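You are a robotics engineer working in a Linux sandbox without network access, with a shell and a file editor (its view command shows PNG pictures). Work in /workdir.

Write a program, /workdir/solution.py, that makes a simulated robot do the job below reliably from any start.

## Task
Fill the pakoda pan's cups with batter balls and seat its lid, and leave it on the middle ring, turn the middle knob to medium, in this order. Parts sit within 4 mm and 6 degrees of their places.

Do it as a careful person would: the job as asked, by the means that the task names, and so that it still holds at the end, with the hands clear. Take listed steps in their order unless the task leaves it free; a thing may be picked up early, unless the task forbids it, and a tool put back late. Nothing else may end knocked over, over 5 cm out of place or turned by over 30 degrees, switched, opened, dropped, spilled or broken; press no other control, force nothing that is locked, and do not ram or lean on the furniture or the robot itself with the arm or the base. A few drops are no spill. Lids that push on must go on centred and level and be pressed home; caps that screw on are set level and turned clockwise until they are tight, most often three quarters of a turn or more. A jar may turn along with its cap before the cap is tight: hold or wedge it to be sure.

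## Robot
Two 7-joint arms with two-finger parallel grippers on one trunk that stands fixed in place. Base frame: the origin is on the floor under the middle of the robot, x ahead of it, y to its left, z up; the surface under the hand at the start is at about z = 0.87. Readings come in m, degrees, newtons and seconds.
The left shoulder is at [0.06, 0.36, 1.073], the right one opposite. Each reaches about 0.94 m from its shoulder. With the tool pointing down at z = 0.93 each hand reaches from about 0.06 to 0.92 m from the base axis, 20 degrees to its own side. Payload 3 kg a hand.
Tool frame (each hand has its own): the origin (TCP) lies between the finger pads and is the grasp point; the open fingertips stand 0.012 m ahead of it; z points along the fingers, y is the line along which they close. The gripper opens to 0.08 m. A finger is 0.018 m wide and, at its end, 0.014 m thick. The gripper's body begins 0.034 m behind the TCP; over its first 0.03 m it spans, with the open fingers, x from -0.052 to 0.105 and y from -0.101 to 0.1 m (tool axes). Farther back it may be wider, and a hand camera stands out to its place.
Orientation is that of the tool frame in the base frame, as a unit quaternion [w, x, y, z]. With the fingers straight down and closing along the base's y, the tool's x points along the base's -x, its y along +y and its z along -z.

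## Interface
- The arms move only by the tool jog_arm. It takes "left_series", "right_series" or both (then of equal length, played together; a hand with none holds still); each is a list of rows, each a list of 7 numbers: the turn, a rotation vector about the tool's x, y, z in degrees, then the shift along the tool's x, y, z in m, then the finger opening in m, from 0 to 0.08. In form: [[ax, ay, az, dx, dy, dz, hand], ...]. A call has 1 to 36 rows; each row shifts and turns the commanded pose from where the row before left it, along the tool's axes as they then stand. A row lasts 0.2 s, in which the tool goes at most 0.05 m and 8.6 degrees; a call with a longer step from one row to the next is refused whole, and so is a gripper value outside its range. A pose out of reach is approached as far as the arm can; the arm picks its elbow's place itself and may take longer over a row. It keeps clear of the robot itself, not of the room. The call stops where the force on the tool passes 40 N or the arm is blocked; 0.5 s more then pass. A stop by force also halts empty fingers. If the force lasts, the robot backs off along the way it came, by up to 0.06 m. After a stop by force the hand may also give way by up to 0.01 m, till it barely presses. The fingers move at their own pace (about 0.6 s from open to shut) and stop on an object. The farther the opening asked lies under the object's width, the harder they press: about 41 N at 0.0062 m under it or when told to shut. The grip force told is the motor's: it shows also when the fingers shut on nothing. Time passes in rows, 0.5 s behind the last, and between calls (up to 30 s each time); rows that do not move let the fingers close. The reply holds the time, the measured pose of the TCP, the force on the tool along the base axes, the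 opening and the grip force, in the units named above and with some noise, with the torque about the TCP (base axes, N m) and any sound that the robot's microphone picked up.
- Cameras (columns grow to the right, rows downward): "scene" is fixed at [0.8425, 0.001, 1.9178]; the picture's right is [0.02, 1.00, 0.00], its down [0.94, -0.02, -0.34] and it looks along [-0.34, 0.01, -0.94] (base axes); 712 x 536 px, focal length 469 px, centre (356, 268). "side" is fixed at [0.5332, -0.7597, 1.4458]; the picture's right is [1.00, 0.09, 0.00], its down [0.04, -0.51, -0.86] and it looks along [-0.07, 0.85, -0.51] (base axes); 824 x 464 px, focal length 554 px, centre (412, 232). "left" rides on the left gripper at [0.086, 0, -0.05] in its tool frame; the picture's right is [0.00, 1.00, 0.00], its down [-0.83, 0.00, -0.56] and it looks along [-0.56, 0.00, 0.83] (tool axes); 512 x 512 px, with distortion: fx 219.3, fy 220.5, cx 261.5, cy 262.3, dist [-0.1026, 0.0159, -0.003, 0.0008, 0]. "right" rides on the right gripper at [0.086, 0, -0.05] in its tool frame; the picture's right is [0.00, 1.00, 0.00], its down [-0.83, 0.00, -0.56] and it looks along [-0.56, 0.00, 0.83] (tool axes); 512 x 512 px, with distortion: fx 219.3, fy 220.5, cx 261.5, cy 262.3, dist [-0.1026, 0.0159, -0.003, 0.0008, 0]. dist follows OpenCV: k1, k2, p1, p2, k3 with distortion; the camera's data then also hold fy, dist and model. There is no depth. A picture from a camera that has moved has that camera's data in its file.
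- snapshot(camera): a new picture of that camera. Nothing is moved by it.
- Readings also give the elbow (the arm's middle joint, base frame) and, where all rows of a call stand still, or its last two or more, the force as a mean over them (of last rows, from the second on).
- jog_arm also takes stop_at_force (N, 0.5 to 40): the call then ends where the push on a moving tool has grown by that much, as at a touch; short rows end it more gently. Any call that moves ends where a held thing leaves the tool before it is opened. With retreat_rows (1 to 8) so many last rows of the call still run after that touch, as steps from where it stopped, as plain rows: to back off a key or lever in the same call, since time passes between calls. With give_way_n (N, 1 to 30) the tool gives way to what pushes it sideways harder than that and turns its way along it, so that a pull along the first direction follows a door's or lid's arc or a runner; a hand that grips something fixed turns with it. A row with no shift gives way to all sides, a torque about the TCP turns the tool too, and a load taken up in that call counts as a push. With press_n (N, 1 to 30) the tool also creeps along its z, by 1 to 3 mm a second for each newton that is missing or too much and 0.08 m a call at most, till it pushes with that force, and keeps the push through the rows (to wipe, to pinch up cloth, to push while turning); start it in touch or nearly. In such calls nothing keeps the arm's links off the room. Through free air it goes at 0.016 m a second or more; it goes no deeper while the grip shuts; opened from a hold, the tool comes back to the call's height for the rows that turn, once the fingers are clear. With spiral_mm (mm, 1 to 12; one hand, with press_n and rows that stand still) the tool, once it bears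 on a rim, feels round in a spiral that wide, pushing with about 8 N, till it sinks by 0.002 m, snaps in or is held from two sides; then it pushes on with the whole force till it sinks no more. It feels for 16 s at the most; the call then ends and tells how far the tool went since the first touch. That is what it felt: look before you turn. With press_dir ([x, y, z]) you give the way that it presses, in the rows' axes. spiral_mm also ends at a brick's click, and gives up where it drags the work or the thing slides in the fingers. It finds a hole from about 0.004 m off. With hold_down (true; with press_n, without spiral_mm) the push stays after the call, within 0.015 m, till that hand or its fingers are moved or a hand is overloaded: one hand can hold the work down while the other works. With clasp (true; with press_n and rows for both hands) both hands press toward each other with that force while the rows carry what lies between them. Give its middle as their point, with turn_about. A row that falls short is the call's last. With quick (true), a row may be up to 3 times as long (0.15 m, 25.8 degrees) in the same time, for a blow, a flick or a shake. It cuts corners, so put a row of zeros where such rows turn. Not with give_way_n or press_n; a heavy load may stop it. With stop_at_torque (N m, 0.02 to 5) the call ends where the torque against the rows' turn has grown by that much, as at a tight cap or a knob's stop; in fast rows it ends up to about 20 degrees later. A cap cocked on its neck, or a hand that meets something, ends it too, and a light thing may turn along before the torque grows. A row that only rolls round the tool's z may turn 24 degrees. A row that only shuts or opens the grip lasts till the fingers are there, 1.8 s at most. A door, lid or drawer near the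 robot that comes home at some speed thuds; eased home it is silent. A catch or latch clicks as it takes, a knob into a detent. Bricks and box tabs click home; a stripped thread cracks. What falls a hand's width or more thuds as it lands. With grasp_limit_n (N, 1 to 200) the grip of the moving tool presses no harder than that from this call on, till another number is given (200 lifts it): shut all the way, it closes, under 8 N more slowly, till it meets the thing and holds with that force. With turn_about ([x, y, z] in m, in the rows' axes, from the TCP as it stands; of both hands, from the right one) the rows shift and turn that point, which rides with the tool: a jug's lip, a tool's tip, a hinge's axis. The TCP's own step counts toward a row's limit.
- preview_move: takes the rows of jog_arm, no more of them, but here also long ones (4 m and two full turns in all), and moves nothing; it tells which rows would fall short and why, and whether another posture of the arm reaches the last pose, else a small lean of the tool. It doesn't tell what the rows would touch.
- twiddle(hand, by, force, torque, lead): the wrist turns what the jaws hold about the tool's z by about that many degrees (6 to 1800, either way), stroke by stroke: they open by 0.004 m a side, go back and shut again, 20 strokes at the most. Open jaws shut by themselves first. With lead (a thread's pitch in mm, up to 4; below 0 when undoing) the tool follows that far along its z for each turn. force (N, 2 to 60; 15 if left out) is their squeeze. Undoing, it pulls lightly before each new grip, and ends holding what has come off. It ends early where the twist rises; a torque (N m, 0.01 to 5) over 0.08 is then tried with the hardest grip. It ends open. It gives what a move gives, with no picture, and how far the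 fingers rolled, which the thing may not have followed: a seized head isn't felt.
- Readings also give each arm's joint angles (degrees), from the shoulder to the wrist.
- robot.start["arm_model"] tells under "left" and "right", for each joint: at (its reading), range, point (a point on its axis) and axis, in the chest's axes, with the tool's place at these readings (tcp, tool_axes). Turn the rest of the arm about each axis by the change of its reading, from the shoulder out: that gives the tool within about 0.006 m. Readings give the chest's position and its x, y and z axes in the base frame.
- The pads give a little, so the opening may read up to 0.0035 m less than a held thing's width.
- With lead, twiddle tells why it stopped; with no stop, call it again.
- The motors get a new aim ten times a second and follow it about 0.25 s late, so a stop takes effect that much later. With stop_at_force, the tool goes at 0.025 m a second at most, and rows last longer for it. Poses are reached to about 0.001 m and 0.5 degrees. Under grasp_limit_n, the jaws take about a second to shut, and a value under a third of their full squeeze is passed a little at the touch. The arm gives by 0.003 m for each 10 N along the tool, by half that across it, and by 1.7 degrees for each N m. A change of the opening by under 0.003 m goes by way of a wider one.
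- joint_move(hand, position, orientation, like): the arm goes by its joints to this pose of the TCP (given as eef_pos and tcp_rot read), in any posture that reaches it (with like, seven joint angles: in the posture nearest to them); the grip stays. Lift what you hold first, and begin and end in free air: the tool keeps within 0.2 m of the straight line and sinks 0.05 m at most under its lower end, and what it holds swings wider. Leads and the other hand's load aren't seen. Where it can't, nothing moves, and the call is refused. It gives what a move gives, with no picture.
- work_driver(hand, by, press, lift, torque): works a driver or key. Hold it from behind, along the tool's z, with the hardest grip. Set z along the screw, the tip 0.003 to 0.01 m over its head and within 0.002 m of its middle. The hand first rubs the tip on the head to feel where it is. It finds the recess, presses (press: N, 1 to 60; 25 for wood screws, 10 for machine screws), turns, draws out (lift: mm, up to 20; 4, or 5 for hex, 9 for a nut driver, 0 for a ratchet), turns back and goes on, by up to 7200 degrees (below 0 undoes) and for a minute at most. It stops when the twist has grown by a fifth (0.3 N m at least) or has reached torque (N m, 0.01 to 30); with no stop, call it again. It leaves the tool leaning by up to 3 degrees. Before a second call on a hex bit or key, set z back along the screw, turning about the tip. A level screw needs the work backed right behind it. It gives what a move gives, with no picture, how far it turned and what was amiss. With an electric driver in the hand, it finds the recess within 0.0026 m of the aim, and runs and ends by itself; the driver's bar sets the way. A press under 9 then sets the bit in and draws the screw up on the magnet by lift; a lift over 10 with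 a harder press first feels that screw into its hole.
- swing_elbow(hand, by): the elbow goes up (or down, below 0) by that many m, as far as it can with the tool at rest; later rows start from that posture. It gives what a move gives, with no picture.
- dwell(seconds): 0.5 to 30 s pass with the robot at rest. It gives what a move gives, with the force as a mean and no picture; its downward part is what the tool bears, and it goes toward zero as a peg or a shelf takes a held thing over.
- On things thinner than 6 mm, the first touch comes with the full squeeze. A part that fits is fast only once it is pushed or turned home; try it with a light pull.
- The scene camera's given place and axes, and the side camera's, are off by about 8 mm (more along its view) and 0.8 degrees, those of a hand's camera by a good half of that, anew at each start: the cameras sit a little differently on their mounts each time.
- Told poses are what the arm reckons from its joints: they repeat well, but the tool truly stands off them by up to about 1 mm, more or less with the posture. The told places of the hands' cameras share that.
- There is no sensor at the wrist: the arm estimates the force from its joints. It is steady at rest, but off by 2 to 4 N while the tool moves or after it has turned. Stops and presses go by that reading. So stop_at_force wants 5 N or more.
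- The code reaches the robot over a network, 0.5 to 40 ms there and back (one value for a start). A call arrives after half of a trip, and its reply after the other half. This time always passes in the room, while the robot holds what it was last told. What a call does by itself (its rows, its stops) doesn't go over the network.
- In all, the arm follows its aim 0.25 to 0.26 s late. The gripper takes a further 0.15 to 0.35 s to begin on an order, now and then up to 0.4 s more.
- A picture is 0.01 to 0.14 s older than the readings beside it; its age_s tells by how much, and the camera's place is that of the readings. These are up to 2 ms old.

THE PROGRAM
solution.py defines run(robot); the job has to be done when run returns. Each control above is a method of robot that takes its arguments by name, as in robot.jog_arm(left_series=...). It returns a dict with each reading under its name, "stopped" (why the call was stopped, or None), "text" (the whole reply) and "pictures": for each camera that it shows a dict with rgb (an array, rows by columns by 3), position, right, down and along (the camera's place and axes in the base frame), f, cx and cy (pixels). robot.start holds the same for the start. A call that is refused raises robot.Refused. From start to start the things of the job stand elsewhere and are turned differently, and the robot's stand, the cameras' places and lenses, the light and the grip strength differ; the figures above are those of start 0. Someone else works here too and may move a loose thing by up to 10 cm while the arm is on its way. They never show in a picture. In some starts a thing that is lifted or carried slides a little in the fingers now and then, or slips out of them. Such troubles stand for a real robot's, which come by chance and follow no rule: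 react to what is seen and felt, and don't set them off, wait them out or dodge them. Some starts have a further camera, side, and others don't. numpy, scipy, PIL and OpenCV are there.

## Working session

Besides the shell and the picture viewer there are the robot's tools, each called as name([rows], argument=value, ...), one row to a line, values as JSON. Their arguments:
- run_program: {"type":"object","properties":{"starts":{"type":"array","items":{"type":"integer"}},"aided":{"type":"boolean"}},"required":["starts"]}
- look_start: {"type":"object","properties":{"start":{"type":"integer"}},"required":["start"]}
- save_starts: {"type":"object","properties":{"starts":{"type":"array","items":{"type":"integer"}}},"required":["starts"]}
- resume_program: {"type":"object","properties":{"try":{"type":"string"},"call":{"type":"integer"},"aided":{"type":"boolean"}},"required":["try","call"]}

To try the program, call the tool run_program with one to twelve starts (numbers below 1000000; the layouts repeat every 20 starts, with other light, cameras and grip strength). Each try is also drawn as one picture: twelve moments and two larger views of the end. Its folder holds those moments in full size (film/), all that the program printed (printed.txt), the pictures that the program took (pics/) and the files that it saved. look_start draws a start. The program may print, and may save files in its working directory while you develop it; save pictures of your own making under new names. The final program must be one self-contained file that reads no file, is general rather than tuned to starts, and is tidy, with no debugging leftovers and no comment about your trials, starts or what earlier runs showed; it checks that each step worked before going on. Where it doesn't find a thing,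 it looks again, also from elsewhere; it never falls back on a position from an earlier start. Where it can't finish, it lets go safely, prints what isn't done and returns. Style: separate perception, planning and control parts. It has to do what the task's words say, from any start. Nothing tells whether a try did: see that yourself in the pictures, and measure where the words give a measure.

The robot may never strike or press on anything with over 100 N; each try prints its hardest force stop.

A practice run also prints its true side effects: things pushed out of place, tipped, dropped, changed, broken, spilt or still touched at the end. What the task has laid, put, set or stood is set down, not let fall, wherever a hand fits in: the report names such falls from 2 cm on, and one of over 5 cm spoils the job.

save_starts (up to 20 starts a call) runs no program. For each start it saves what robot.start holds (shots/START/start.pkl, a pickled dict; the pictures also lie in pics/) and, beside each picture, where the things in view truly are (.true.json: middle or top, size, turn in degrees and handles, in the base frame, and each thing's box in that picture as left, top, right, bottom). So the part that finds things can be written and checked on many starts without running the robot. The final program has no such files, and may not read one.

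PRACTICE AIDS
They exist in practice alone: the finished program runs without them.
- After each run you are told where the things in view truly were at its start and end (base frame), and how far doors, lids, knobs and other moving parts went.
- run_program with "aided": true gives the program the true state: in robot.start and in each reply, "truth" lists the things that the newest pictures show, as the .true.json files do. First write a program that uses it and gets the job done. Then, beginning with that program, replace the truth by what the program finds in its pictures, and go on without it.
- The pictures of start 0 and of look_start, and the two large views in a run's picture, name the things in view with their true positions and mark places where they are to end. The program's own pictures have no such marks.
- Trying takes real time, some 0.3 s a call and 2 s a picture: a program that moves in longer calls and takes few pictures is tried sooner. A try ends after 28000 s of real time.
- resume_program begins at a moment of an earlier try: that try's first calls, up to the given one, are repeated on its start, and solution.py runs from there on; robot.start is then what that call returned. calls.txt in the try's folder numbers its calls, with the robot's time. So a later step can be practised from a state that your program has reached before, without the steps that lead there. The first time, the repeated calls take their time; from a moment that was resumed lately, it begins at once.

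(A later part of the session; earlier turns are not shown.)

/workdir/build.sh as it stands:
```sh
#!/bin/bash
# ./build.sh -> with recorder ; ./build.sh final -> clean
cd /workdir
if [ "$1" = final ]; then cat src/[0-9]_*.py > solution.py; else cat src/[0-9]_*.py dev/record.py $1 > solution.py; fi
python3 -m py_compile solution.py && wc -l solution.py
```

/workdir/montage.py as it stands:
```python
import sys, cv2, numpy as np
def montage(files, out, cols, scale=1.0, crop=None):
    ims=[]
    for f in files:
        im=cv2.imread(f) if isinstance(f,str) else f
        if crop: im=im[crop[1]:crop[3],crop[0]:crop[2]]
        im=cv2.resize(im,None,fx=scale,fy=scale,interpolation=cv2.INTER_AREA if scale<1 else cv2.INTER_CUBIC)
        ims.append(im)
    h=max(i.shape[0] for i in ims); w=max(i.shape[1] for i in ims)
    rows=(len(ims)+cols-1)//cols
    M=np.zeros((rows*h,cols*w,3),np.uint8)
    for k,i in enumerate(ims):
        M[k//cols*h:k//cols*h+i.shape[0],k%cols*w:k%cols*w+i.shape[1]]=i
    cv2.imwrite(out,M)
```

```bash
cd /workdir && cat src/2_perception.py src/3_finders.py
```

```text
# ===================================================================================== perception


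def edge_field(image):
    """Each pixel's edge as a complex number: twice the angle of its normal, strength 0 to 1."""
    slope = (cv2.Sobel(image, cv2.CV_32F, 1, 0) + 1j * cv2.Sobel(image, cv2.CV_32F, 0, 1)) / 8
    return (slope ** 2).mean(axis=2) / ((np.abs(slope) ** 2).mean(axis=2) + 4.0)


class View:
    """A hand camera's picture. mount is the camera's error on its mount: a shift and a turn."""

    def __init__(self, picture, hand_pose, opening, mount):
        self.rgb = cv2.GaussianBlur(np.asarray(picture["rgb"], np.float32), (0, 0), 0.7)
        self.edges = edge_field(self.rgb)
        self.focal = np.array([picture["f"], picture.get("fy", picture["f"])])
        self.centre = np.array([picture["cx"], picture["cy"]])
        self.distortion = np.array(picture.get("dist", np.zeros(5)), float)
        axes = np.array([picture["right"], picture["down"], picture["along"]]).T
        self.told = Pose(np.array(picture["position"]), Rotation.from_matrix(axes).as_matrix())
        self.remount(mount)
        self.clear = self._clear_of_gripper(hand_pose, opening)

    def remount(self, mount):
        self.eye = self.told.to_base(mount[:3])
        self.axes = self.told.axes @ Rotation.from_rotvec(mount[3:]).as_matrix()

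    def _clear_of_gripper(self, hand_pose, opening):
        def pixels(points):
            return np.round(self.project(hand_pose.to_base(points))).astype(np.int32)

        rows, columns = self.rgb.shape[:2]
        mask = np.zeros((rows, columns), np.uint8)
        mask[3:-3, 3:-3] = 1
        finger = [(-0.002, 0.015), (0.017, 0.015), (0.0, -0.034), (0.032, -0.034)]
        for side in (-1, 1):
            corners = [[x, side * (opening / 2 + y), z] for x in (-0.013, 0.013) for y, z in finger]
            cv2.fillConvexPoly(mask, cv2.convexHull(pixels(corners)), 0)
        body = pixels([[0.029, y, -0.034] for y in np.linspace(-0.07, 0.07, 15)])
        cv2.fillPoly(mask, [np.vstack([body, [[2 * columns, rows], [-columns, rows]]]).astype(np.int32)], 0)
        return mask > 0

    def project(self, points):
        seen = (np.asarray(points) - self.eye) @ self.axes
        depth = np.maximum(seen[..., 2], 1e-3)
        x, y = seen[..., 0] / depth, seen[..., 1] / depth
        k1, k2, p1, p2, k3 = self.distortion
        r2 = np.minimum(x * x + y * y, 4.0)
        gain = 1 + r2 * (k1 + r2 * (k2 + r2 * k3))
        bent = np.stack([x * gain + 2 * p1 * x * y + p2 * (r2 + 2 * x * x),
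                         y * gain + p1 * (r2 + 2 * y * y) + 2 * p2 * x * y], axis=-1)
        return np.where((r2 < 4.0)[..., None], bent * self.focal + self.centre, -100.0)

    def rays(self, pixels):
        """Unit directions from the eye."""
        lens = np.array([[self.focal[0], 0, self.centre[0]], [0, self.focal[1], self.centre[1]], [0, 0, 1]])
        flat = cv2.undistortPointsIter(np.asarray(pixels, float).reshape(-1, 1, 2), lens, self.distortion,
                                       None, None, (cv2.TERM_CRITERIA_COUNT, 30, 0)).reshape(-1, 2)
        rays = np.c_[flat, np.ones(len(flat))] @ self.axes.T
        return rays / np.linalg.norm(rays, axis=1, keepdims=True)

    def nearest(self, image, pixels):
        column, row = np.moveaxis(np.round(pixels).astype(int), -1, 0)
        return image[row.clip(0, image.shape[0] - 1), column.clip(0, image.shape[1] - 1)]

    def shows(self, pixels):
        return self.nearest(self.clear, pixels)

    def colours(self, pixels):
        """The colours at a two-dimensional array of pixels."""
        return cv2.remap(self.rgb, pixels.astype(np.float32), None, cv2.INTER_CUBIC)

    def trace(self, outline, place):
        """An outline's pixels, and its normals there."""
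        tangents = np.c_[-outline[:, 4], outline[:, 3], np.zeros(len(outline))]
        pixels = self.project(place.to_base(outline[:, :3]))
        along = self.project(place.to_base(outline[:, :3] + 1e-4 * tangents)) - pixels
        along /= np.linalg.norm(along, axis=1, keepdims=True) + 1e-12
        return pixels, np.c_[along[:, 1], -along[:, 0]]


def agreement(views, outline, place):
    """How well the pictures' edges follow an outline: near 0 by chance, 1 at best."""
    total = shown = 0
    for view in views:
        pixels, normals = view.trace(outline, place)
        seen = view.shows(pixels)
        total += (view.nearest(view.edges, pixels) * (normals @ [1, -1j]) ** 2).real[seen].sum()
        shown += seen.sum()
    return total / max(shown, 0.6 * len(outline))


def scan(views, outline, around, reach, yaws=(0.0,), cell=0.002):
    """The place within reach (in x and y) of a point where an outline suits the pictures best."""
    inner = np.ceil(np.broadcast_to(reach, 2) / cell).astype(int)
    margin = int(np.linalg.norm(outline[:, :2], axis=1).max() / cell) + 3
    xs, ys = [np.arange(size) - size // 2 for size in map(fft.next_fast_len, 2 * (inner + margin))]
    grid = np.dstack([*np.meshgrid(xs, ys), np.zeros((len(ys), len(xs)))])
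    levels = []
    for height in np.unique(outline[:, 2]):
        field = np.zeros(grid.shape[:2], np.complex64)
        for view in views:
            pixels = view.project(around + cell * grid + height * UP)
            seen = cv2.erode(view.shows(pixels).astype(np.uint8), np.ones((3, 3)))
            field += edge_field(view.colours(pixels)) * seen
        levels.append((outline[outline[:, 2] == height], fft.fft2(field)))
    allowed = (np.abs(grid[..., :2]) <= inner).all(axis=2)
    best_score, best = -np.inf, None
    for yaw in yaws:
        spin, spectrum = np.exp(1j * np.radians(yaw)), 0
        for points, field in levels:
            spots = (points[:, :2] @ [1, 1j]) * spin / cell
            stencil = np.zeros_like(field)
            np.add.at(stencil, (np.round(spots.imag).astype(int), np.round(spots.real).astype(int)),
                      ((points[:, 3:] @ [1, 1j]) * spin) ** 2)
            spectrum = spectrum + field * fft.fft2(stencil).conj()
        scores = np.where(allowed, cv2.GaussianBlur(fft.ifft2(spectrum).real, (0, 0), 0.6), -np.inf)
        index = np.unravel_index(scores.argmax(), scores.shape)
        if scores[index] > best_score:
            best_score, best = scores[index], Place(around + cell * grid[index], yaw)
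    return best


def match_edges(view, outline, place, reach):
    """Outline points that have an edge within reach pixels, with that edge's pixel and normal."""
    pixels, normals = view.trace(outline, place)
    steps = np.arange(-reach - 1, reach + 1.1, 0.5)
    lines = pixels[:, None] + normals[:, None] * steps[:, None]
    sideways = (normals @ [[0, 1], [-1, 0]])[:, None]
    profile = sum(view.colours(lines + offset * sideways) for offset in (-1.5, 0, 1.5)) / 3
    slope = np.linalg.norm(profile[:, 2:] - profile[:, :-2], axis=2)
    before, here, after, steps = slope[:, :-2], slope[:, 1:-1], slope[:, 2:], steps[2:-2]
    peaks = (here >= before) & (here > after) & (here > 2.5)
    merit = peaks * np.sqrt(here) * np.exp(-(steps / reach) ** 2)
    best = np.arange(len(pixels)), merit.argmax(axis=1)
    found = (merit[best] > 0) & view.shows(lines[:, 0]) & view.shows(lines[:, -1])
    offset = steps[best[1]] + 0.25 * (before - after)[best] / np.minimum((before - 2 * here + after)[best], -1e-6)
    return outline[found, :3], (pixels + normals * offset[:, None])[found], normals[found]


def edge_errors(views, matches, place):
    return np.concatenate([((view.project(place.to_base(points)) - pixels) * normals).sum(axis=1)
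                           for view, (points, pixels, normals) in zip(views, matches)])


def nudged(place, change, free):
    """A place changed by mm and degrees in its free coordinates (of x, y, z and t, the turn)."""
    step = np.zeros(4)
    step[["xyzt".index(name) for name in free]] = change
    return Place(place.foot + step[:3] / 1000, place.yaw + step[3])


def refine(views, outline, place, free="xy", reaches=(4, 3, 2, 2)):
    """Fit a roughly known place to the pictures' edges."""
    for reach in reaches:
        matches = [match_edges(view, outline, place, reach) for view in views]
        if sum(len(match[0]) for match in matches) < 10:
            break
        fit = least_squares(lambda change: edge_errors(views, matches, nudged(place, change, free)),
                            np.zeros(len(free)), loss="cauchy", f_scale=reach / 5)
        place = nudged(place, fit.x, free)
    return place


def calibrate(views, outline, places):
    """A camera's mount error and a thing's true place, from where each of its views shows the thing."""
    units = np.r_[[1e-3] * 3, [np.radians(0.1)] * 3]
    mount, place = np.zeros(6), places[0]

    def errors(values):
        for view in views:
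            view.remount(values[:6] * units)
        return np.r_[edge_errors(views, matches, nudged(place, values[6:], "xyzt")), 0.05 * values[:6]]

    for scale in (5.0, 0.6, 0.4, 0.4):
        matches = [match_edges(view, outline, seen, 2) for view, seen in zip(views, places)]
        values = least_squares(errors, np.r_[mount, np.zeros(4)], loss="cauchy", f_scale=scale).x
        errors(values)
        mount, place = values[:6], nudged(place, values[6:], "xyzt")
        places = [place] * len(views)
    return mount * units, place


def find(views, outline, around, reach, yaws=(0.0,), cell=0.002, free=None, least=0.5):
    """Where the views show an outline, or None if they don't."""
    free = free or ("xyt" if len(yaws) > 1 else "xy")
    place = refine(views, outline, scan(views, outline, around, reach, yaws, cell), free)
    return place if agreement(views, outline, place) >= least else None


def yaws_near(yaw, spread, step=2.0):
    return yaw + np.arange(-spread, spread + step / 2, step)


def find_pan_uncalibrated(view, around, reach, yaws):
    """The pan as a camera with unknown mount error shows it, which may be at a wrong height."""
    rough = scan([view], EMPTY_PAN, around, reach, yaws, cell=0.003)
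    tries = [find([view], EMPTY_PAN, rough.foot + lift * UP, 0.02, yaws_near(rough.yaw, 4), free="xyzt")
             for lift in (-0.014, -0.007, 0.0, 0.007, 0.014)]
    return max(filter(None, tries), key=lambda place: agreement([view], EMPTY_PAN, place), default=None)


def find_frying_pan(views, around, reach):
    bowl = find(views, FRYING_PAN, around, reach)
    if bowl is None:
        return None
    return max((Place(bowl.foot, yaw) for yaw in np.arange(-180, 180, 0.5)),
               key=lambda place: agreement(views, FRYING_HANDLE, place))


def beyond_tray(points, tray):
    """How far points lie outside the tray's rim; negative inside it."""
    return (np.abs(tray.to_own(points)[..., :2]) - TRAY_HALF).max(axis=-1)


def is_batter(rgb):
    light = rgb[..., :2].mean(axis=-1)
    return (light - rgb[..., 2] > 0.14 * light + 8) & (rgb[..., 1] > 0.7 * rgb[..., 0])


def ball_rays(view, z):
    """The lines of sight to yellow blobs that would have a ball's size at about this height."""
    mask = (is_batter(view.rgb) & view.clear).astype(np.uint8)
    size = view.focal[0] * BALL_RADIUS / (view.eye[2] - z)
    for operation, share in ((cv2.MORPH_CLOSE, 0.15), (cv2.MORPH_OPEN, 0.4)):
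        width = 2 * int(share * size) + 1
        mask = cv2.morphologyEx(mask, operation, cv2.getStructuringElement(cv2.MORPH_ELLIPSE, (width, width)))
    rays = []
    for contour in cv2.findContours(mask, cv2.RETR_EXTERNAL, cv2.CHAIN_APPROX_NONE)[0]:
        rim = view.rays(contour)
        axis = np.linalg.lstsq(rim, np.ones(len(rim)), rcond=None)[0]
        ray = axis / np.linalg.norm(axis)
        radii = np.linalg.norm(np.cross(rim, ray), axis=1) * (z - view.eye[2]) / ray[2]
        if 0.65 < radii.mean() / BALL_RADIUS < 1.35:
            rays.append(ray)
    return np.reshape(rays, (-1, 3))


def find_balls(view, z):
    """The balls in view, taken to lie at this height."""
    rays = ball_rays(view, z)
    return view.eye + rays * (z - view.eye[2]) / rays[:, 2:]


def triangulate_ball(first, rough, second):
    """The middle of the ball that the first view showed at a rough place, if the second one agrees."""
    sight = (rough - first.eye) / np.linalg.norm(rough - first.eye)
    for ray in ball_rays(second, rough[2]):
        lengths = np.linalg.lstsq(np.c_[sight, -ray], second.eye - first.eye, rcond=None)[0]
        ends = np.array([first.eye + lengths[0] * sight, second.eye + lengths[1] * ray])
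        if np.linalg.norm(ends[0] - ends[1]) < 0.005 and -0.012 < ends[0, 2] - rough[2] < 0.035:
            return ends.mean(axis=0)
    return None


def empty_cups(view, pan):
    """The cups that show their pool of oil and no batter."""
    disc = np.vstack([circle(radius, 0.008)[:, :3] for radius in (0.004, 0.008, 0.012)])
    colours = view.colours(view.project(pan.to_base(CUP_SEATS[:, None] + disc)))
    plate = view.colours(view.project(pan.to_base(circle(0.085, PAN_PLATE)[None, :, :3])))
    batter = is_batter(colours) & (colours[..., 0] > 1.8 * np.median(plate[..., 0]))
    return [cup for cup, share in enumerate(batter.mean(axis=1))
            if share < 0.4 or agreement([view], circle(0.0145, 0.0067, CUPS[cup]), pan) > 0.85]


def support_shift(before, after, ring):
    """How far the ring's loose wire support has moved between two views from the same side."""
    bars = SUPPORT_FRAME[SUPPORT_FRAME[:, 0] < -0.11]
    across = np.c_[bars[:, 3:], np.zeros(len(bars))]
    strips = ring + bars[:, None, :3] + across[:, None] * np.linspace(-0.006, 0.006, 9)[:, None]

    def pattern(view, shift):
        light = view.colours(view.project(strips + shift)).mean(axis=2)
        light -= light.mean(axis=1, keepdims=True)
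        return light / (np.linalg.norm(light, axis=1, keepdims=True) + 10)

    known = pattern(before, 0)
    shifts = np.array(list(product(range(-40, 41), range(-15, 16), [0]))) / 1000
    return max(shifts, key=lambda shift: (known * pattern(after, shift)).sum())


def read_pointer(view, knob):
    """The bearing of the white mark on a knob, or None if there is none to see."""
    steps = np.arange(-0.0145, 0.0146, 0.0005)
    spots = np.dstack([*np.meshgrid(steps, steps), np.full((len(steps),) * 2, KNOB_HEIGHT)])
    light = view.colours(view.project(knob.foot + spots)).mean(axis=2)
    inside = apart(spots, 0) <= steps[-1]
    dark, bright = np.percentile(light[inside], (50, 98))
    count, labels, sizes, _ = cv2.connectedComponentsWithStats((inside & (light > (dark + bright) / 2)).astype(np.uint8))
    if count < 2 or bright < dark + 40:
        return None
    mark = spots[labels == 1 + sizes[1:, cv2.CC_STAT_AREA].argmax()]
    middle = mark.mean(axis=0)
    length = np.linalg.svd(mark - middle, full_matrices=False)[2][0]
    pointer = wrap(bearing(length), 180, about=bearing(middle))
    return pointer if abs(pointer - bearing(middle)) < 20 else None
```

```bash
cd /workdir && cat src/4_planning.py src/5_control.py
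```

```text
# ======================================================================================= planning

SIDES = {"left": 1, "right": -1}
SHOULDERS = {hand: np.array([0.06, 0.36 * side, 1.073]) for hand, side in SIDES.items()}
FULL_STRETCH = 0.712
CAMERA = np.array([0.086, 0.0, -0.05])
GRIPPER = np.array([[x, y, z] for x, z in product((-0.03, 0.03), (-0.034, -0.07))
                    for y in np.linspace(-0.102, 0.102, 15)]
                   + [[x, y, -0.034] for x in (-0.052, 0.07, 0.09, 0.105) for y in (-0.02, 0.02)]
                   + [[0.0, y, 0.012] for y in (-0.045, 0.0, 0.045)])
TRAVEL_Z = COUNTER_Z + 0.16
BALL_OPENING = 0.048

Hold = namedtuple("Hold", "hand lean tilt")
Carry = namedtuple("Carry", "holds landing")


def reachable(hand, pose, spare=0.0):
    """Whether the wrist lies within the arm's length of the shoulder."""
    tool_z = pose.axes[:, 2]
    wrist = pose.point - 0.207 * tool_z - SHOULDERS[hand]
    across = np.linalg.norm(np.cross(wrist, tool_z), axis=-1)
    return np.hypot(wrist @ tool_z, across - 0.088) <= FULL_STRETCH - spare


def within_reach(hand, pose):
    """The pose, drawn back toward the shoulder as far as that is needed."""
    while not reachable(hand, pose, spare=0.004) and apart(pose.point, SHOULDERS[hand]) > 0.3:
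        pose = pose.shifted(0.005 * heading(bearing(SHOULDERS[hand] - pose.point)))
    return pose


def viewpoint(hand, target, distance, yaw, lean, sight=27.0):
    """A pose that shows the target, sight degrees off the fingers' line; it leans if need be to reach."""
    axes = Pose.down(target, yaw, lean).axes
    offset = -CAMERA - distance * turn("y", -sight) @ UP
    hinge = heading(bearing(target - SHOULDERS[hand]) - 90)
    for tilt in range(0, 46, 3):
        leaning = Rotation.from_rotvec(tilt * hinge, degrees=True).as_matrix() @ axes
        pose = Pose(target + leaning @ offset, leaning)
        if reachable(hand, pose, spare=0.012):
            break
    return pose


def camera_over(hand, target, height, yaw, lean=-18.0):
    return viewpoint(hand, target, height, yaw, lean, sight=-lean)


def frying_pan_gap(pose, frying_pan):
    """How far a gripper keeps from the frying pan. The pose may hold many points."""
    if frying_pan is None:
        return np.full(pose.point.shape[:-1], np.inf)
    points = frying_pan.to_own(pose.point[..., None, :] + GRIPPER @ pose.axes.T)
    bowl = np.hypot((apart(points, 0) - FRYING_PAN_RADIUS).clip(0), (points[..., 2] - FRYING_PAN_HEIGHT).clip(0))
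    root, length = FRYING_HANDLE_AXIS[0], FRYING_HANDLE_AXIS[1] - FRYING_HANDLE_AXIS[0]
    share = ((points - root) @ length / (length @ length)).clip(0, 1)
    handle = np.linalg.norm(points - root - share[..., None] * length, axis=-1) - FRYING_HANDLE_RADIUS
    return np.minimum(bowl, handle).min(axis=-1)


def ball_grasp(hand, ball, others, scene):
    """The grasp of a ball that leaves the open fingers the most room."""
    point = ball + 0.009 * UP
    on_pan = apart(ball, scene.pan.foot) < PAN_RADIUS
    if on_pan:
        point[2] = max(point[2], scene.pan.foot[2] + PAN_PLATE + 0.014)
    discs = [(other, BALL_RADIUS + 0.003) for other in others]
    discs += [(scene.pan.to_base([0, side * 0.105, 0]), 0.035) for side in (-1, 1)]
    fingers = [[x, side * (BALL_OPENING / 2 + y), 0] for side in (-1, 1) for x in (-0.009, 0.009) for y in (0, 0.018)]

    def merit(yaw):
        pose = Pose.down(point, yaw)
        tips = pose.to_base(fingers)
        gaps = [apart(tips, centre) - radius for centre, radius in discs]
        gaps.append((apart(tips, scene.pan.foot) - PAN_RADIUS) * (-1 if on_pan else 1) - 0.004)
        gaps.append(beyond_tray(tips, scene.tray) * np.sign(beyond_tray(ball, scene.tray)) - 0.004)
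        room = min(np.min(gaps), frying_pan_gap(pose, scene.frying_pan) - 0.01, 0.012)
        return room - 1e-5 * abs(yaw + 20 * SIDES[hand]) - (not reachable(hand, pose.at_height(TRAVEL_Z)))

    return Pose.down(point, max(-SIDES[hand] * np.arange(-45, 135, 5), key=merit))


def cup_yaw(hand, pan, cup):
    """The turn at which the fingers stand between the neighbours of a cup."""
    if cup == 0:
        return wrap(pan.yaw + 30, 60, about=-30 * SIDES[hand])
    return wrap(pan.yaw + bearing(CUPS[cup]), 180, about=-50 * SIDES[hand])


def handle_grasp(hold, pan):
    """Fingers across a handle's width, the camera outward. A tilt away from the robot gains reach."""
    side = SIDES[hold.hand]
    axes = turn("z", pan.yaw) @ turn("y", -hold.tilt) @ Pose.down(pan.foot, -90 * side, hold.lean).axes
    pads = pan.to_base([0, side * (0.110 + 0.00025 * hold.lean), HANDLE_HEIGHT - 0.0003 * (13 - hold.tilt)])
    return Pose(pads - 0.005 * axes[:, 2], axes)


def handle_approach(hold, pan, height):
    return handle_grasp(hold, pan).shifted(height * turn("z", pan.yaw) @ turn("y", -hold.tilt) @ UP)


def nose_up(pose, pan):
    """A handle grasp that tips the pan's far edge up, over the tips of the wires that it slides toward."""
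    roll = Rotation.from_rotvec(5 * heading(pan.yaw - 90), degrees=True).as_matrix()
    return Pose(pan.foot + roll @ (pose.point - pan.foot) + 0.005 * UP, roll @ pose.axes)


def holds_of(hand):
    """A hand's ways to hold a handle, the surest first."""
    leans = (0, -10) if hand == "left" else (20,)
    return [Hold(hand, lean, tilt) for tilt in (0, 5, 9, 13) for lean in leans]


def can_hold(hold, pan, frying_pan, lifts):
    """Whether the hand fits at the handle and reaches there and at the given shifts from there."""
    pose = handle_grasp(hold, pan)
    reached = [reachable(hold.hand, pose.shifted(lift)) for lift in [0 * UP, *lifts]]
    return np.all(reached, axis=0) & (frying_pan_gap(pose, frying_pan) > 0.010)


ABOVE_LANDING = np.array([-0.02, 0.0, 0.088])


def plan_carry(ring, frying_pan):
    """How both hands hold the pan, and the place nearest the ring's middle where they can set it down."""
    shifts = np.array(list(product(np.arange(-0.075, 0.001, 0.005), np.arange(-0.04, 0.021, 0.005), [0.0])))
    best_cost, best = np.inf, None
    for yaw in range(-30, 21, 5):
        landings = Place(ring + shifts, yaw)
        fits = {hold: can_hold(hold, landings, frying_pan, [0.035 * UP, ABOVE_LANDING])
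                for hand in SIDES for hold in holds_of(hand)}
        for left, right in product(holds_of("left"), holds_of("right")):
            costs = apart(shifts, 0) + 0.0001 * (left.tilt ** 2 + right.tilt ** 2 + abs(yaw) - left.lean)
            costs[~(fits[left] & fits[right])] = np.inf
            if costs.min() < best_cost:
                best_cost, best = costs.min(), Carry((left, right), Place(ring + shifts[costs.argmin()], yaw))
    return best


def plan_slide(hand, pan, ring, frying_pan):
    """A hold, and the least turned place on the ring's middle to which one hand can slide the pan."""
    for change, hold in product(range(0, 61, 5), holds_of(hand)):
        goal = Place(ring, pan.yaw + change * SIDES[hand])
        if hold.tilt <= 5 and all(can_hold(hold, place, frying_pan, [0.035 * UP]) for place in (pan, goal)):
            return hold, goal
    return None


# ======================================================================================== control


class Failed(Exception):
    """A step could not be done."""


class Arms:
    """Moves the hands through poses and keeps the newest readings."""

    def __init__(self, robot):
        self.robot = robot
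        self.readings = robot.start
        self.openings = {hand: min(self.width(hand), 0.08) for hand in SIDES}
        self.aims = {hand: self.pose(hand) for hand in SIDES}

    def pose(self, hand):
        w, x, y, z = self.readings[f"{hand}_tcp_rot"]
        return Pose(np.array(self.readings[f"{hand}_eef_pos"]), Rotation.from_quat([x, y, z, w]).as_matrix())

    def width(self, hand):
        return self.readings[f"{hand}_width"]

    def holds(self, hand, width, slack=0.006):
        return abs(self.width(hand) - width) < slack

    def grip(self, hands, opening, force=200):
        self.openings.update(dict.fromkeys(hands, opening))
        series = {f"{hand}_series": [[0.0] * 6 + [opening]] for hand in hands}
        self.readings = self.robot.jog_arm(**series, grasp_limit_n=force)

    def move(self, paths, step=0.045, bound=False, **options):
        """Take each hand through its poses, together. Tells whether nothing stopped them.

        A free hand sets out from where it is; a bound one, which what it grips may have pulled
        aside, sets out from its last aim so that no strain builds up.
        """
        if not bound:
            self.aims.update({hand: self.pose(hand) for hand in paths})
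        rows = self._rows(paths, step)
        for first in range(0, len(next(iter(rows.values()))), 36):
            series = {f"{hand}_series": rows[hand][first:first + 36] for hand in rows}
            self.readings = self.robot.jog_arm(**series, **options)
            if self.readings["stopped"] or "out of reach" in self.readings["text"]:
                self.aims.update({hand: self.pose(hand) for hand in paths})
                return False
        self.aims.update({hand: poses[-1] for hand, poses in paths.items()})
        return True

    def feel(self, paths, force=6):
        """Move slowly, stopping at a touch. Gives the distance that is left to go."""
        self.move(paths, step=0.005, stop_at_force=force)
        return max(np.linalg.norm(self.pose(hand).point - poses[-1].point) for hand, poses in paths.items())

    def travel(self, hand, pose, z=TRAVEL_Z):
        """Go to a pose by way of a height that clears what stands about."""
        here = self.pose(hand)
        corners = [end.at_height(max(end.point[2], z)) for end in (here, pose)]
        path = [within_reach(hand, corner) for corner in corners] + [pose]
        if not self.move({hand: path}) and self.readings["stopped"]:
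            raise Failed(f"the {hand} arm was stopped on its way: {self.readings['stopped']}")

    def _rows(self, paths, step):
        """The rows along the paths: the point, the wrist's turn and the fingers' lean each go straight."""
        def coordinates(hand, pose):
            lean = Rotation.align_vectors([pose.axes[:, 2]], [-UP])[0]
            yaw = bearing(-lean.inv().apply(pose.axes[:, 0]))
            return [*pose.point, *lean.as_rotvec(degrees=True), wrap(yaw, about=-70 * SIDES[hand])]

        corners = np.array([[coordinates(hand, pose) for pose in [self.aims[hand], *poses]]
                            for hand, poses in paths.items()])
        legs = np.diff(corners, axis=1)
        effort = np.maximum(np.linalg.norm(legs[..., :3], axis=2) / step, np.linalg.norm(legs[..., 3:], axis=2) / 7)
        counts = np.ceil(effort.max(axis=0)).astype(int).clip(1)
        rows = {}
        for hand, line in zip(paths, corners):
            stops = np.vstack([line[:1]] + [np.linspace(a, b, n + 1)[1:] for a, b, n in zip(line, line[1:], counts)])
            stops = np.vstack([stops, stops[-1], stops[-1]])
            turns = (Rotation.from_rotvec(stops[:, 3:6], degrees=True)
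                     * Rotation.from_euler("z", stops[:, 6:], degrees=True) * Rotation.from_matrix(FINGERS_DOWN))
            rows[hand] = np.c_[(turns[:-1].inv() * turns[1:]).as_rotvec(degrees=True),
                               turns[:-1].inv().apply(np.diff(stops[:, :3], axis=0)),
                               np.full(len(stops) - 1, self.openings[hand])].tolist()
        return rows
```

```bash
cd /workdir && cat src/6_scene.py src/7_job.py
```

```text
# ======================================================================================== the job

ANY_HALF_TURN = np.arange(-90.0, 90.0, 3.0)
LOOK_AROUND = np.array([[0, 0, 0], [0, 0.12, 0.03], [0, -0.12, 0.03], [0.08, 0, 0.06], [-0.08, 0, 0.06]])
MOVED_AT_MOST = 0.14

Sighting = namedtuple("Sighting", "point view pose")


class Scene:
    """Where the things are. It takes the hands' cameras to where they can find that out."""

    def __init__(self, robot, arms):
        self.robot, self.arms = robot, arms
        self.mounts = dict.fromkeys(SIDES, np.zeros(6))
        self.pan = self.lid = self.tray = self.knob = self.ring = self.frying_pan = None
        self.bare_hob = None

    def look(self, hand, pose=None):
        if pose is not None:
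            self.arms.travel(hand, within_reach(hand, pose))
        picture = self.robot.snapshot(camera=hand)["pictures"][hand]
        return View(picture, self.arms.pose(hand), self.arms.width(hand), self.mounts[hand])

    def search(self, name, hand, pose, finder):
        """What finder makes of the view from a pose, or else from the places around it."""
        for shift in LOOK_AROUND:
            found = finder(self.look(hand, pose.shifted(shift)))
            if found is not None:
                return found
        raise Failed(f"the {name} is nowhere to be seen")

    def park(self, hand):
        y = 0.0 if self.tray is None else self.tray.foot[1]
        self.arms.travel(hand, Pose.down([0.42, SIDES[hand] * max(0.5, 0.42 + SIDES[hand] * y), 1.2]))

    def survey(self):
        self.park("right")
        overview = self.calibrate("left")
        self.lid = find([overview], LID, self.pan.foot, (0.25, 0.5))
        if self.lid is None:
            self.lid = self.search("lid", "left", self.overview("left"),
                                   lambda view: find([view], LID, self.pan.foot, (0.3, 0.6)))
        self.find_frying_pan()
        self.park("left")
        self.calibrate("right")
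        counter = self.pan.foot - TRAY_FLOOR * UP
        self.tray = self.search("tray", "right", viewpoint("right", counter, 0.42, 0, -20),
                                lambda view: find([view], TRAY, counter, (0.1, 0.3), yaws_near(0, 45, 1), 0.005))

    @staticmethod
    def overview(hand):
        return Pose.down([0.45, 0.05 + 0.22 * SIDES[hand], COUNTER_Z + 0.33], lean=-15)

    def calibrate(self, hand):
        """Find the pan, and from several views of it the camera's mount error. Gives the widest view."""
        def from_afar(view):
            place = find_pan_uncalibrated(view, np.array([0.5, 0.05, COUNTER_Z]), (0.25, 0.5), ANY_HALF_TURN)
            return place and ([view], [place])

        for _ in range(4):
            views, places = self.search("pan", hand, self.overview(hand), from_afar)
            for distance, yaw, lean in ((0.19, -40, -5), (0.16, 25, -34), (0.21, 60, 10), (0.18, 125, -10)):
                view = self.look(hand, viewpoint(hand, places[0].foot, distance, -SIDES[hand] * yaw, lean))
                place = find_pan_uncalibrated(view, places[0].foot, 0.03, yaws_near(places[0].yaw, 4))
                if place is None:
                    break
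                views, places = [view] + views, [place] + places
            else:
                mount, pan = calibrate(views, EMPTY_PAN, places)
                if all(agreement([view], EMPTY_PAN, pan) > 0.6 for view in views):
                    self.mounts[hand], self.pan = mount, pan
                    return views[-1]
        raise Failed(f"the views of the {hand} camera don't agree on where the pan is")

    def find_frying_pan(self):
        """Look over the hob for the frying pan that the hands have to keep clear of, if there is one."""
        hob = self.pan.foot + [0.35, 0.15, RING_HEIGHT - TRAY_FLOOR]
        try:
            self.frying_pan = self.search("frying pan", "left", viewpoint("left", hob, 0.40, 0, -10),
                                          lambda view: find_frying_pan([view], hob, (0.2, 0.35)))
        except Failed:
            self.frying_pan = None

    def find_pan(self, hand, outline=PAN):
        """Find the pan anew from above. Gives the view."""
        def finder(view):
            pan = find([view], outline, self.pan.foot, MOVED_AT_MOST, yaws_near(self.pan.yaw, 90, 3))
            return pan and (pan, view)

        for _ in range(3):
            before = self.pan.foot
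            self.pan, view = self.search("pan", hand, viewpoint(hand, before, 0.23, -20 * SIDES[hand], -25), finder)
            if apart(self.pan.foot, before) < 0.03:
                break
        return view

    def track_pan(self, view):
        """Whether a close view shows the pan where it was; its place is then brought up to date."""
        pan = find([view], PAN, self.pan.foot, 0.006, yaws_near(self.pan.yaw, 2), least=0.4)
        self.pan = pan or self.pan
        return pan is not None

    def ball_z(self):
        return self.tray.foot[2] + TRAY_FLOOR + BALL_HALF_HEIGHT

    def loose_balls(self, view):
        """The batter balls on and about the tray that sit in no cup."""
        def at_level(ball, z):
            return view.eye + (ball - view.eye) * (z - view.eye[2]) / (ball[2] - view.eye[2])

        def loose(ball):
            seats = self.pan.to_base(CUP_SEATS)
            if apart(seats, at_level(ball, seats[0, 2])).min() < 0.018:
                return False
            frying = self.frying_pan
            if frying and apart(at_level(ball, frying.foot[2] + 0.02), frying.foot) < FRYING_PAN_RADIUS:
                return False
            return beyond_tray(ball, self.tray) < 0.2

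        return [ball for ball in find_balls(view, self.ball_z()) if loose(ball)]

    def find_loose_balls(self, hand):
        spot = self.tray.to_base([0, 0.25 * SIDES[hand], 0])
        balls = self.search("next batter ball", hand, viewpoint(hand, spot, 0.34, 0, -22),
                            lambda view: self.loose_balls(view) or None)
        return sorted(balls, key=lambda ball: apart(ball, self.pan.foot))

    def find_ring(self, hand):
        """The middle ring: the top of the wire support over the big burner."""
        def finder(view):
            burner = find([view], BURNER, hob, 0.2, least=0.55)
            return burner and Sighting(burner.foot, view, self.arms.pose(hand))

        hob = self.tray.foot + [0.42, 0.0, RING_HEIGHT]
        for _ in range(2):
            self.bare_hob = self.search("middle ring", hand, viewpoint(hand, hob, 0.33, -30 * SIDES[hand], -15), finder)
            self.ring = self.bare_hob.point
            if apart(self.ring, hob) < 0.07:
                break
            hob = self.ring

    def find_pan_on_hob(self, hand):
        """Find the pan, and the ring under it anew, from where the bare ring was seen."""
        def finder(view):
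            pan = find([view], COVERED_PAN, self.ring, MOVED_AT_MOST, yaws_near(self.pan.yaw, 90, 3), least=0.4)
            return pan and (pan, view)

        self.pan, view = self.search("pan with its lid", hand, self.bare_hob.pose, finder)
        self.ring = self.bare_hob.point + support_shift(self.bare_hob.view, view, self.bare_hob.point)

    def find_knob(self, hand):
        """The middle one of the hob's five knobs."""
        panel = self.tray.foot + [0.18, -0.2, PANEL_HEIGHT]
        self.knob = self.search("row of knobs", hand, viewpoint(hand, panel, 0.32, 0, -25),
                                lambda view: find([view], KNOB_ROW, panel, (0.12, 0.25), yaws_near(0, 10, 1)))

    def read_knob(self, hand):
        """How far the knob is turned from off; its place is measured closely on the way."""
        def finder(view):
            knob = find([view], KNOB, self.knob.foot, 0.008, (self.knob.yaw,), cell=0.001)
            pointer = knob and read_pointer(view, knob)
            return None if pointer is None else (knob, pointer)

        pose = camera_over(hand, self.knob.foot, 0.15, 0)
        self.knob, pointer = self.search("knob's pointer", hand, pose, finder)
        return wrap(pointer - self.knob.yaw - 90, about=90)


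MEDIUM = 130.0
HANDLE_OPENING = 0.064


class Cook:
    """The steps of the job. Each looks before it acts, checks what came of it and tries again."""

    def __init__(self, robot):
        self.arms = Arms(robot)
        self.scene = Scene(robot, self.arms)

    # ---- batter balls

    def fill_cups(self, hand="right"):
        scene = self.scene
        for _ in range(14):
            view = scene.find_pan(hand)
            cups = empty_cups(view, scene.pan)
            if not cups:
                return scene.park(hand)
            for cup, ball in zip(cups, scene.find_loose_balls(hand)):
                if not (self.pick_ball(hand, ball) and self.place_ball(hand, cup)):
                    break
        raise Failed("some cups are still empty")

    def pick_ball(self, hand, expected):
        arms, scene = self.arms, self.scene
        arms.openings[hand] = BALL_OPENING
        for _ in range(4):
            above = scene.look(hand, camera_over(hand, expected, 0.215, -20 * SIDES[hand]))
            loose = sorted(scene.loose_balls(above), key=lambda ball: apart(ball, expected))
            if not loose:
                return False
            moved, expected = apart(loose[0], expected), loose[0]
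            if moved > 0.04:
                continue
            others = [ball for ball in find_balls(above, expected[2]) if apart(ball, expected) > 0.01]
            grasp = ball_grasp(hand, expected, others, scene)
            arms.move({hand: [grasp.shifted(0.055 * UP)]})
            ball = triangulate_ball(above, expected, scene.look(hand))
            if ball is None:
                continue
            ball[2] = max(ball[2], scene.ball_z() - TRAY_FLOOR * (beyond_tray(ball, scene.tray) > 0))
            grasp = ball_grasp(hand, ball, others, scene)
            if arms.feel({hand: [grasp.shifted(0.03 * UP), grasp]}) < 0.005:
                arms.grip([hand], 0.0, force=10)
                if arms.holds(hand, 0.031, slack=0.008):
                    return True
                arms.grip([hand], BALL_OPENING)
        return False

    def place_ball(self, hand, cup):
        """Carry the held ball low over the pan and set it into a cup."""
        arms, scene = self.arms, self.scene
        carry_z = scene.pan.foot[2] + 0.067
        for _ in range(3):
            yaw = cup_yaw(hand, scene.pan, cup)
            lookout = Pose.down(at_height(scene.pan.foot + 0.05 * heading(yaw), carry_z), yaw)
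            here = arms.pose(hand)
            if not (arms.move({hand: [here.at_height(max(here.point[2], carry_z)), lookout]})
                    and arms.holds(hand, 0.031, slack=0.012)):
                return False
            if scene.track_pan(scene.look(hand)):
                break
            view = scene.find_pan(hand)
            cup = min(empty_cups(view, scene.pan), default=cup)
        seat = scene.pan.to_base(CUP_SEATS[cup])
        release = Pose.down(seat + 0.017 * UP, cup_yaw(hand, scene.pan, cup))
        if not arms.move({hand: [release.at_height(carry_z)]}):
            return False
        arms.feel({hand: [release]})
        held = arms.holds(hand, 0.031, slack=0.012)
        if held:
            arms.grip([hand], 0.041)
        arms.move({hand: [release.at_height(carry_z)]}, step=0.016)
        return held

    # ---- lid

    def seat_lid(self, hand="left"):
        scene = self.scene
        yaw = 30 * SIDES[hand]
        for _ in range(6):
            self.arms.openings[hand] = 0.06
            views = self.sight_lid(hand, yaw)
            if self.lid_is_seated(views):
                return
            if self.pick_lid(hand, yaw):
                self.put_lid(hand, yaw)
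        raise Failed("the lid doesn't sit on the pan")

    def sight_lid(self, hand, yaw):
        """Find the lid in two views, ending with the fingers above its knob."""
        scene = self.scene

        def finder(view):
            tries = [find([view], LID, at_height(scene.lid.foot, scene.pan.foot[2] + lift), MOVED_AT_MOST, free="xyz")
                     for lift in (0.0, 0.01, PAN_PLATE, PAN_HEIGHT)]
            lid = max(filter(None, tries), key=lambda place: agreement([view], LID, place), default=None)
            return lid and (lid, view)

        for _ in range(4):
            scene.lid, above = scene.search("lid", hand, camera_over(hand, scene.lid.foot, 0.27, yaw), finder)
            views = [above, scene.look(hand, Pose.down(scene.lid.foot + (LID_HEIGHT + 0.04) * UP, yaw))]
            lid = refine(views, LID, scene.lid, "xyz")
            if all(agreement([view], LID, lid) > 0.45 for view in views):
                scene.lid = lid
                return views
        raise Failed("the views of the lid don't agree")

    def lid_is_seated(self, views):
        scene = self.scene
        if apart(scene.lid.foot, scene.pan.foot) > PAN_RADIUS:
            return False
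        pan = find(views, PAN, at_height(scene.lid.foot, scene.pan.foot[2]), 0.03, yaws_near(scene.pan.yaw, 90, 3),
                   least=0.3)
        scene.pan = pan or scene.pan
        return pan is not None and np.linalg.norm(scene.lid.foot - pan.foot - PAN_PLATE * UP) < 0.0035

    def pick_lid(self, hand, yaw):
        grasp = Pose.down(self.scene.lid.foot + (LID_HEIGHT - 0.006) * UP, yaw)
        if self.arms.feel({hand: [grasp.shifted(0.03 * UP), grasp]}) > 0.004:
            return False
        self.arms.grip([hand], 0.0)
        if self.arms.holds(hand, 2 * LID_KNOB_RADIUS):
            return True
        self.arms.grip([hand], 0.06)
        return False

    def put_lid(self, hand, yaw):
        """Carry the held lid low to the pan, see both in one view and press the lid home."""
        arms, scene = self.arms, self.scene
        hang = scene.lid.foot - arms.pose(hand).point
        carry_z = scene.pan.foot[2] + 0.044 - hang[2]
        for _ in range(3):
            lookout = Pose.down(at_height(scene.pan.foot + [0, 0.06 * SIDES[hand], 0], carry_z), yaw)
            here = arms.pose(hand)
            arms.move({hand: [here.at_height(max(here.point[2], carry_z)), lookout]}, step=0.025)
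            scene.lid = Place(arms.pose(hand).point + hang, 0.0)
            if not arms.holds(hand, 2 * LID_KNOB_RADIUS):
                return
            view = scene.look(hand)
            if scene.track_pan(view):
                break
            scene.find_pan(hand)
        held = find([view], LID_BAND, scene.lid.foot, 0.01, cell=0.001)
        if held is not None:
            hang = held.foot - arms.pose(hand).point
        seated = Pose.down(scene.pan.foot + PAN_PLATE * UP - hang, yaw)
        arms.move({hand: [seated.at_height(carry_z)]}, step=0.02)
        arms.feel({hand: [seated.shifted(-0.006 * UP)]})
        scene.lid = Place(arms.pose(hand).point + hang, 0.0)
        arms.grip([hand], 0.06)

    # ---- pan

    def move_pan(self):
        scene = self.scene
        scene.find_frying_pan()
        scene.park("left")
        scene.find_ring("right")
        carry = plan_carry(scene.ring, scene.frying_pan)
        if carry is None:
            raise Failed("the hands can't bring the pan to the middle ring")
        for _ in range(6):
            scene.find_pan("right", COVERED_PAN)
            scene.pan = Place(scene.pan.foot, wrap(scene.pan.yaw, 180))
            if abs(scene.pan.yaw) > 20:
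                self.square_pan()
            elif self.take_handles(carry.holds):
                break
            scene.park("left")
        else:
            raise Failed("the hands get no hold of the pan's handles")
        self.carry_pan(carry)
        self.centre_pan("right")

    def take_handles(self, holds):
        arms, pan = self.arms, self.scene.pan
        for hold in reversed(holds):
            arms.openings[hold.hand] = HANDLE_OPENING
            arms.travel(hold.hand, handle_approach(hold, pan, 0.035))
        if arms.feel({hold.hand: [handle_grasp(hold, pan)] for hold in holds}, force=9) < 0.004:
            arms.grip([hold.hand for hold in holds], 0.0)
            if all(arms.holds(hold.hand, HANDLE_WIDTH, slack=0.004) for hold in holds):
                return True
        self.leave_handles(holds)
        return False

    def leave_handles(self, holds):
        self.arms.grip([hold.hand for hold in holds], HANDLE_OPENING)
        self.arms.move({hold.hand: [handle_approach(hold, self.scene.pan, 0.035)] for hold in holds}, step=0.01)

    def lead_pan(self, holds, places, step, **options):
        """Take the held pan through places, in legs short enough to keep the hands on its handles."""
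        stops = []
        for start, end in zip([self.scene.pan, *places], places):
            shares = np.linspace(0, 1, 2 + int(abs(end.yaw - start.yaw) / 4))[1:]
            stops += [Place(start.foot + share * (end.foot - start.foot), start.yaw + share * (end.yaw - start.yaw))
                      for share in shares]
        paths = {hold.hand: [handle_grasp(hold, stop) for stop in stops] for hold in holds}
        done = self.arms.move(paths, step=step, bound=True, **options)
        self.scene.pan = places[-1]
        return done and all(self.arms.holds(hold.hand, HANDLE_WIDTH) for hold in holds)

    def square_pan(self):
        """Turn the pan where it stands, by its nearer handle, till each hand has a handle on its side."""
        pan = self.scene.pan
        hand, other = ("left", "right") if pan.yaw > 0 else ("right", "left")
        holds = [Hold(hand, 10, 0)]
        self.scene.park(other)
        if self.take_handles(holds):
            self.lead_pan(holds, [Place(pan.foot, 0.0)], step=0.004)
            self.leave_handles(holds)

    def carry_pan(self, carry):
        scene, (holds, landing) = self.scene, carry
        start, above = scene.pan, landing.foot + ABOVE_LANDING
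        legs = [([Place(start.foot + 0.015 * UP, start.yaw)], 0.005),
                ([Place(at_height(start.foot, above[2]), start.yaw), Place(above, landing.yaw),
                  Place(landing.foot + 0.035 * UP, landing.yaw), Place(landing.foot + 0.012 * UP, landing.yaw)], 0.02),
                ([landing], 0.002)]
        for places, step in legs:
            if not self.lead_pan(holds, places, step):
                raise Failed("the pan was lost on its way")
        self.leave_handles(holds)
        scene.park("left")

    def centre_pan(self, hand):
        """Slide the pan by one handle till a picture shows it on the ring's middle."""
        scene = self.scene
        for allowed in (0.0015, 0.002, 0.002, 0.003, 0.003, 0.004):
            scene.find_pan_on_hob(hand)
            if apart(scene.pan.foot, scene.ring) < allowed:
                return
            slide = plan_slide(hand, scene.pan, scene.ring, scene.frying_pan)
            if slide is None:
                break
            hold, goal = slide
            if self.take_handles([hold]):
                far = apart(scene.pan.foot, goal.foot) > 0.02
                path = [nose_up(handle_grasp(hold, place), place) for place in (scene.pan, goal) if far]
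                self.arms.move({hand: path + [handle_grasp(hold, goal)]}, step=0.002, bound=True)
                scene.pan = goal
                self.leave_handles([hold])
        raise Failed("the pan stands off the ring's middle")

    # ---- knob

    def set_knob(self, hand="right"):
        arms, scene = self.arms, self.scene
        arms.openings[hand] = 0.048
        scene.find_knob(hand)
        for _ in range(5):
            missing = MEDIUM - scene.read_knob(hand)
            if abs(missing) < 3:
                return
            point = scene.knob.foot + 0.021 * UP
            yaw = wrap(scene.knob.yaw + MEDIUM - missing + 115, 180, about=-missing / 2)
            arms.move({hand: [Pose.down(point + lift * UP, yaw) for lift in (0.064, 0.03)]})
            if arms.feel({hand: [Pose.down(point, yaw)]}) < 0.004:
                arms.grip([hand], 0.0, force=15)
                if arms.holds(hand, 2 * KNOB_RADIUS):
                    arms.move({hand: [Pose.down(point, yaw + missing)]}, bound=True)
                arms.grip([hand], 0.048)
        raise Failed("the knob doesn't point to medium")

    # ---- the end

    def withdraw(self):
        """Set down whatever the hands still hold, and take them away."""
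        arms = self.arms
        laden = [hand for hand in SIDES if arms.openings[hand] == 0 and arms.width(hand) > 0.005]
        if laden:
            arms.feel({hand: [arms.pose(hand).at_height(COUNTER_Z + 0.025)] for hand in laden}, force=9)
        for hand in laden:
            arms.grip([hand], min(arms.width(hand) + 0.012, 0.08))
        for hand in SIDES:
            self.scene.park(hand)


def run(robot):
    cook = Cook(robot)
    steps = [("finding the things", cook.scene.survey),
             ("filling the cups with batter balls", cook.fill_cups),
             ("seating the lid", cook.seat_lid),
             ("setting the pan on the middle ring", cook.move_pan),
             ("turning the middle knob to medium", cook.set_knob)]
    for index, (_, step) in enumerate(steps):
        try:
            step()
        except (Failed, robot.Refused) as reason:
            print(f"Not done: {', '.join(name for name, _ in steps[index:])} ({reason}).")
            break
    try:
        cook.withdraw()
    except (Failed, robot.Refused) as reason:
        print(f"Not done: taking the hands clear ({reason}).")
```

```bash
cd /workdir && cat dev/record.py && cat dev/lib.py && cat dev/ed.py && ./build.sh
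```

```text
# ---- development wrapper (not part of the final program)
import pickle, sys, traceback
np.set_printoptions(precision=4, suppress=True, linewidth=170)
_run = run
_LOG = open("log.txt", "w")
def L(*a): print(*a, file=_LOG, flush=True)
def _who():
    f = sys._getframe(2); n = []
    while f:
        if f.f_code.co_name not in ("<listcomp>", "<lambda>", "run", "look", "search", "move", "w", "<module>"): n.append(f.f_code.co_name)
        if f.f_code.co_name == "run": break
        f = f.f_back
    return "/".join(n[::-1])
class Rec:
    def __init__(s, r): s.r = r; s.start = r.start; s.Refused = r.Refused; s.last = r.start; s.shots = []; s.truth = r.start.get("truth", []); s.n = 0
    def jog_arm(s, **k):
        o = s.last = s.r.jog_arm(**k); s.n += 1
        for h in ("left", "right"):
            if h + "_series" in k:
                L(s.n, "%.1f" % o["t"], _who(), h, len(k[h + "_series"]), o[h + "_eef_pos"], "F", o[h + "_force"], "w", o[h + "_width"], o[h + "_grasp_force"])
        if "_pan" in _who() and "travel" not in _who(): L("      ", [(t["name"][-4:], t.get("centre") or t.get("top"), t["yaw"], t.get("tilt")) for t in o.get("truth", []) if t["name"] in ("middle ring", "pakoda pan", "glass lid")])
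        ex = {a: b for a, b in o.items() if not a.startswith(("left_", "right_", "left j", "right j", "chest", "text", "truth", "pic")) and a != "t" and b is not None}
        if ex: L("  !!", s.n, _who(), ex)
        return o
    def snapshot(s, camera):
        o = s.r.snapshot(camera=camera); s.n += 1; s.truth = o.get("truth", [])
        d = dict(o); d.update(cam=camera, tag=_who(), n=s.n, mount=_cook[0].scene.mounts[camera], last={k: v for k, v in s.last.items() if k not in ("pictures", "truth")})
        d["pictures"] = {camera: dict(o["pictures"][camera])}
        d["pictures"][camera]["rgb"] = cv2.imencode(".png", d["pictures"][camera]["rgb"])[1]
        L(s.n, "PIC", len(s.shots), d["tag"]); s.shots.append(d)
        return {"pictures": o["pictures"]}
_cook = []
def _err(name, p, foot=True):
    c = [t for t in _rec.truth if t["name"] == name]
    if not c: return ""
    g = lambda t: np.array(t.get("pivot") or t.get("top") or (t["centre"][:2] + [t["foot_top_z"][0]] if foot else t["centre"]))
    t = min(c, key=lambda t: apart(g(t), p))
    return "err %s yaw %s tilt %s" % (((p - g(t)) * 1000).round(1), t.get("yaw", t.get("now")), t.get("tilt"))
def _wrap(name, show):
    f = globals()[name]
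    def w(*a, **k):
        o = f(*a, **k); L("   ", name, show(o, *a)); return o
    globals()[name] = w
_NAMES = dict(PAN="pakoda pan", EMPTY_PAN="pakoda pan", COVERED_PAN="pakoda pan", PAN_BODY="pakoda pan", LID="glass lid", LID_BAND="glass lid", KNOB="middle knob", KNOB_ROW="middle knob", BURNER="middle ring", TRAY="", FRYING_PAN="")
def _show_refine(o, views, outline, *a):
    n = [k for k in _NAMES if globals().get(k) is outline] or ["?"]
    return "%s %s %.1f %s %s" % (n[0], o.foot, o.yaw, [round(float(agreement([v], outline, o)), 2) for v in views], _err(_NAMES.get(n[0]), o.foot))
_wrap("refine", _show_refine)
_wrap("calibrate", lambda o, views, *a: "%s %s %s %.1f %s %s" % ((o[0][:3] * 1000).round(1), np.degrees(o[0][3:]).round(2), o[1].foot, o[1].yaw, _err("pakoda pan", o[1].foot), [round(float(agreement([v], EMPTY_PAN, o[1])), 2) for v in views]))
_wrap("triangulate_ball", lambda o, *a: o if o is None else "%s %s" % (o, _err("batter ball", o, False)))
_wrap("read_pointer", lambda o, v, k: "%s %s" % (o and wrap(o - 90, about=90), _err("middle knob", k.foot)))
for _n in ("empty_cups", "plan_carry", "plan_slide", "find_frying_pan", "support_shift"): _wrap(_n, lambda o, *a: o)
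_init = Cook.__init__
def _init2(self, robot): _init(self, robot); _cook.append(self)
Cook.__init__ = _init2
def run(robot):
    global _rec
    _rec = Rec(robot)
    try: _run(_rec)
    except Exception: traceback.print_exc(file=sys.stdout)
    pickle.dump(_rec.shots, open("shots.pkl", "wb"))
    print("calls", _rec.n, "pictures", len(_rec.shots), "t", _rec.last["t"])
    print("".join(l[:230].rstrip() + "\n" for l in open("log.txt") if "!!" in l and "put_lid/feel" not in l), end="")
import glob,pickle,sys,json,time
sys.path.insert(0,'/workdir')
for _f in sorted(glob.glob('/workdir/src/[0-9]_*.py')): exec(compile(open(_f).read(),_f,'exec'))
from montage import montage
np.set_printoptions(precision=4, suppress=True, linewidth=170)
def pose_of(r,h):
    q=r[h+'_tcp_rot']; return Pose(np.array(r[h+'_eef_pos']),Rotation.from_quat([*q[1:],q[0]]).as_matrix())
def mk(s,mount=None):
    h=s['cam']; return View(s['pictures'][h],pose_of(s['last'],h),s['last'][h+'_width'],s.get('mount',np.zeros(6)) if mount is None else mount)
def load(r):
    S=pickle.load(open(glob.glob('/workdir/runs/%03d_*/shots.pkl'%r)[0],'rb'))
    for s in S:
        p=s['pictures'][s['cam']]
        if p['rgb'].ndim<3: p['rgb']=cv2.imdecode(p['rgb'],1)
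    return S
def draw(v,items=(),k=2,text=''):
    im=v.rgb.copy(); im[~v.clear]=im[~v.clear]*[1,.6,.6]
    im=cv2.resize(np.clip(im,0,255).astype(np.uint8)[...,::-1],None,fx=k,fy=k,interpolation=cv2.INTER_CUBIC)
    for o,p in items:
        for u in v.project(p.to_base(o[:,:3])): cv2.circle(im,tuple(np.round(u*k+(k-1)/2).astype(int)),1,(0,255,0),-1)
    cv2.putText(im,text,(5,25),0,.8,(0,0,255),2)
    return im
def tr(T,n): return [t for t in T if t['name']==n]
import glob
def ed(n,*pairs):
    f=glob.glob('/workdir/src/%d_*.py'%n)[0]; s=open(f).read()
    for a,b in zip(pairs[::2],pairs[1::2]):
        if isinstance(a,tuple):
            i=s.index(a[0]); j=s.index(a[1],i) if a[1] else len(s); s=s[:i]+b+s[j:]
        else:
            assert s.count(a)==1,(s.count(a),a); s=s.replace(a,b)
    open(f,'w').write(s)
1198 solution.py
```

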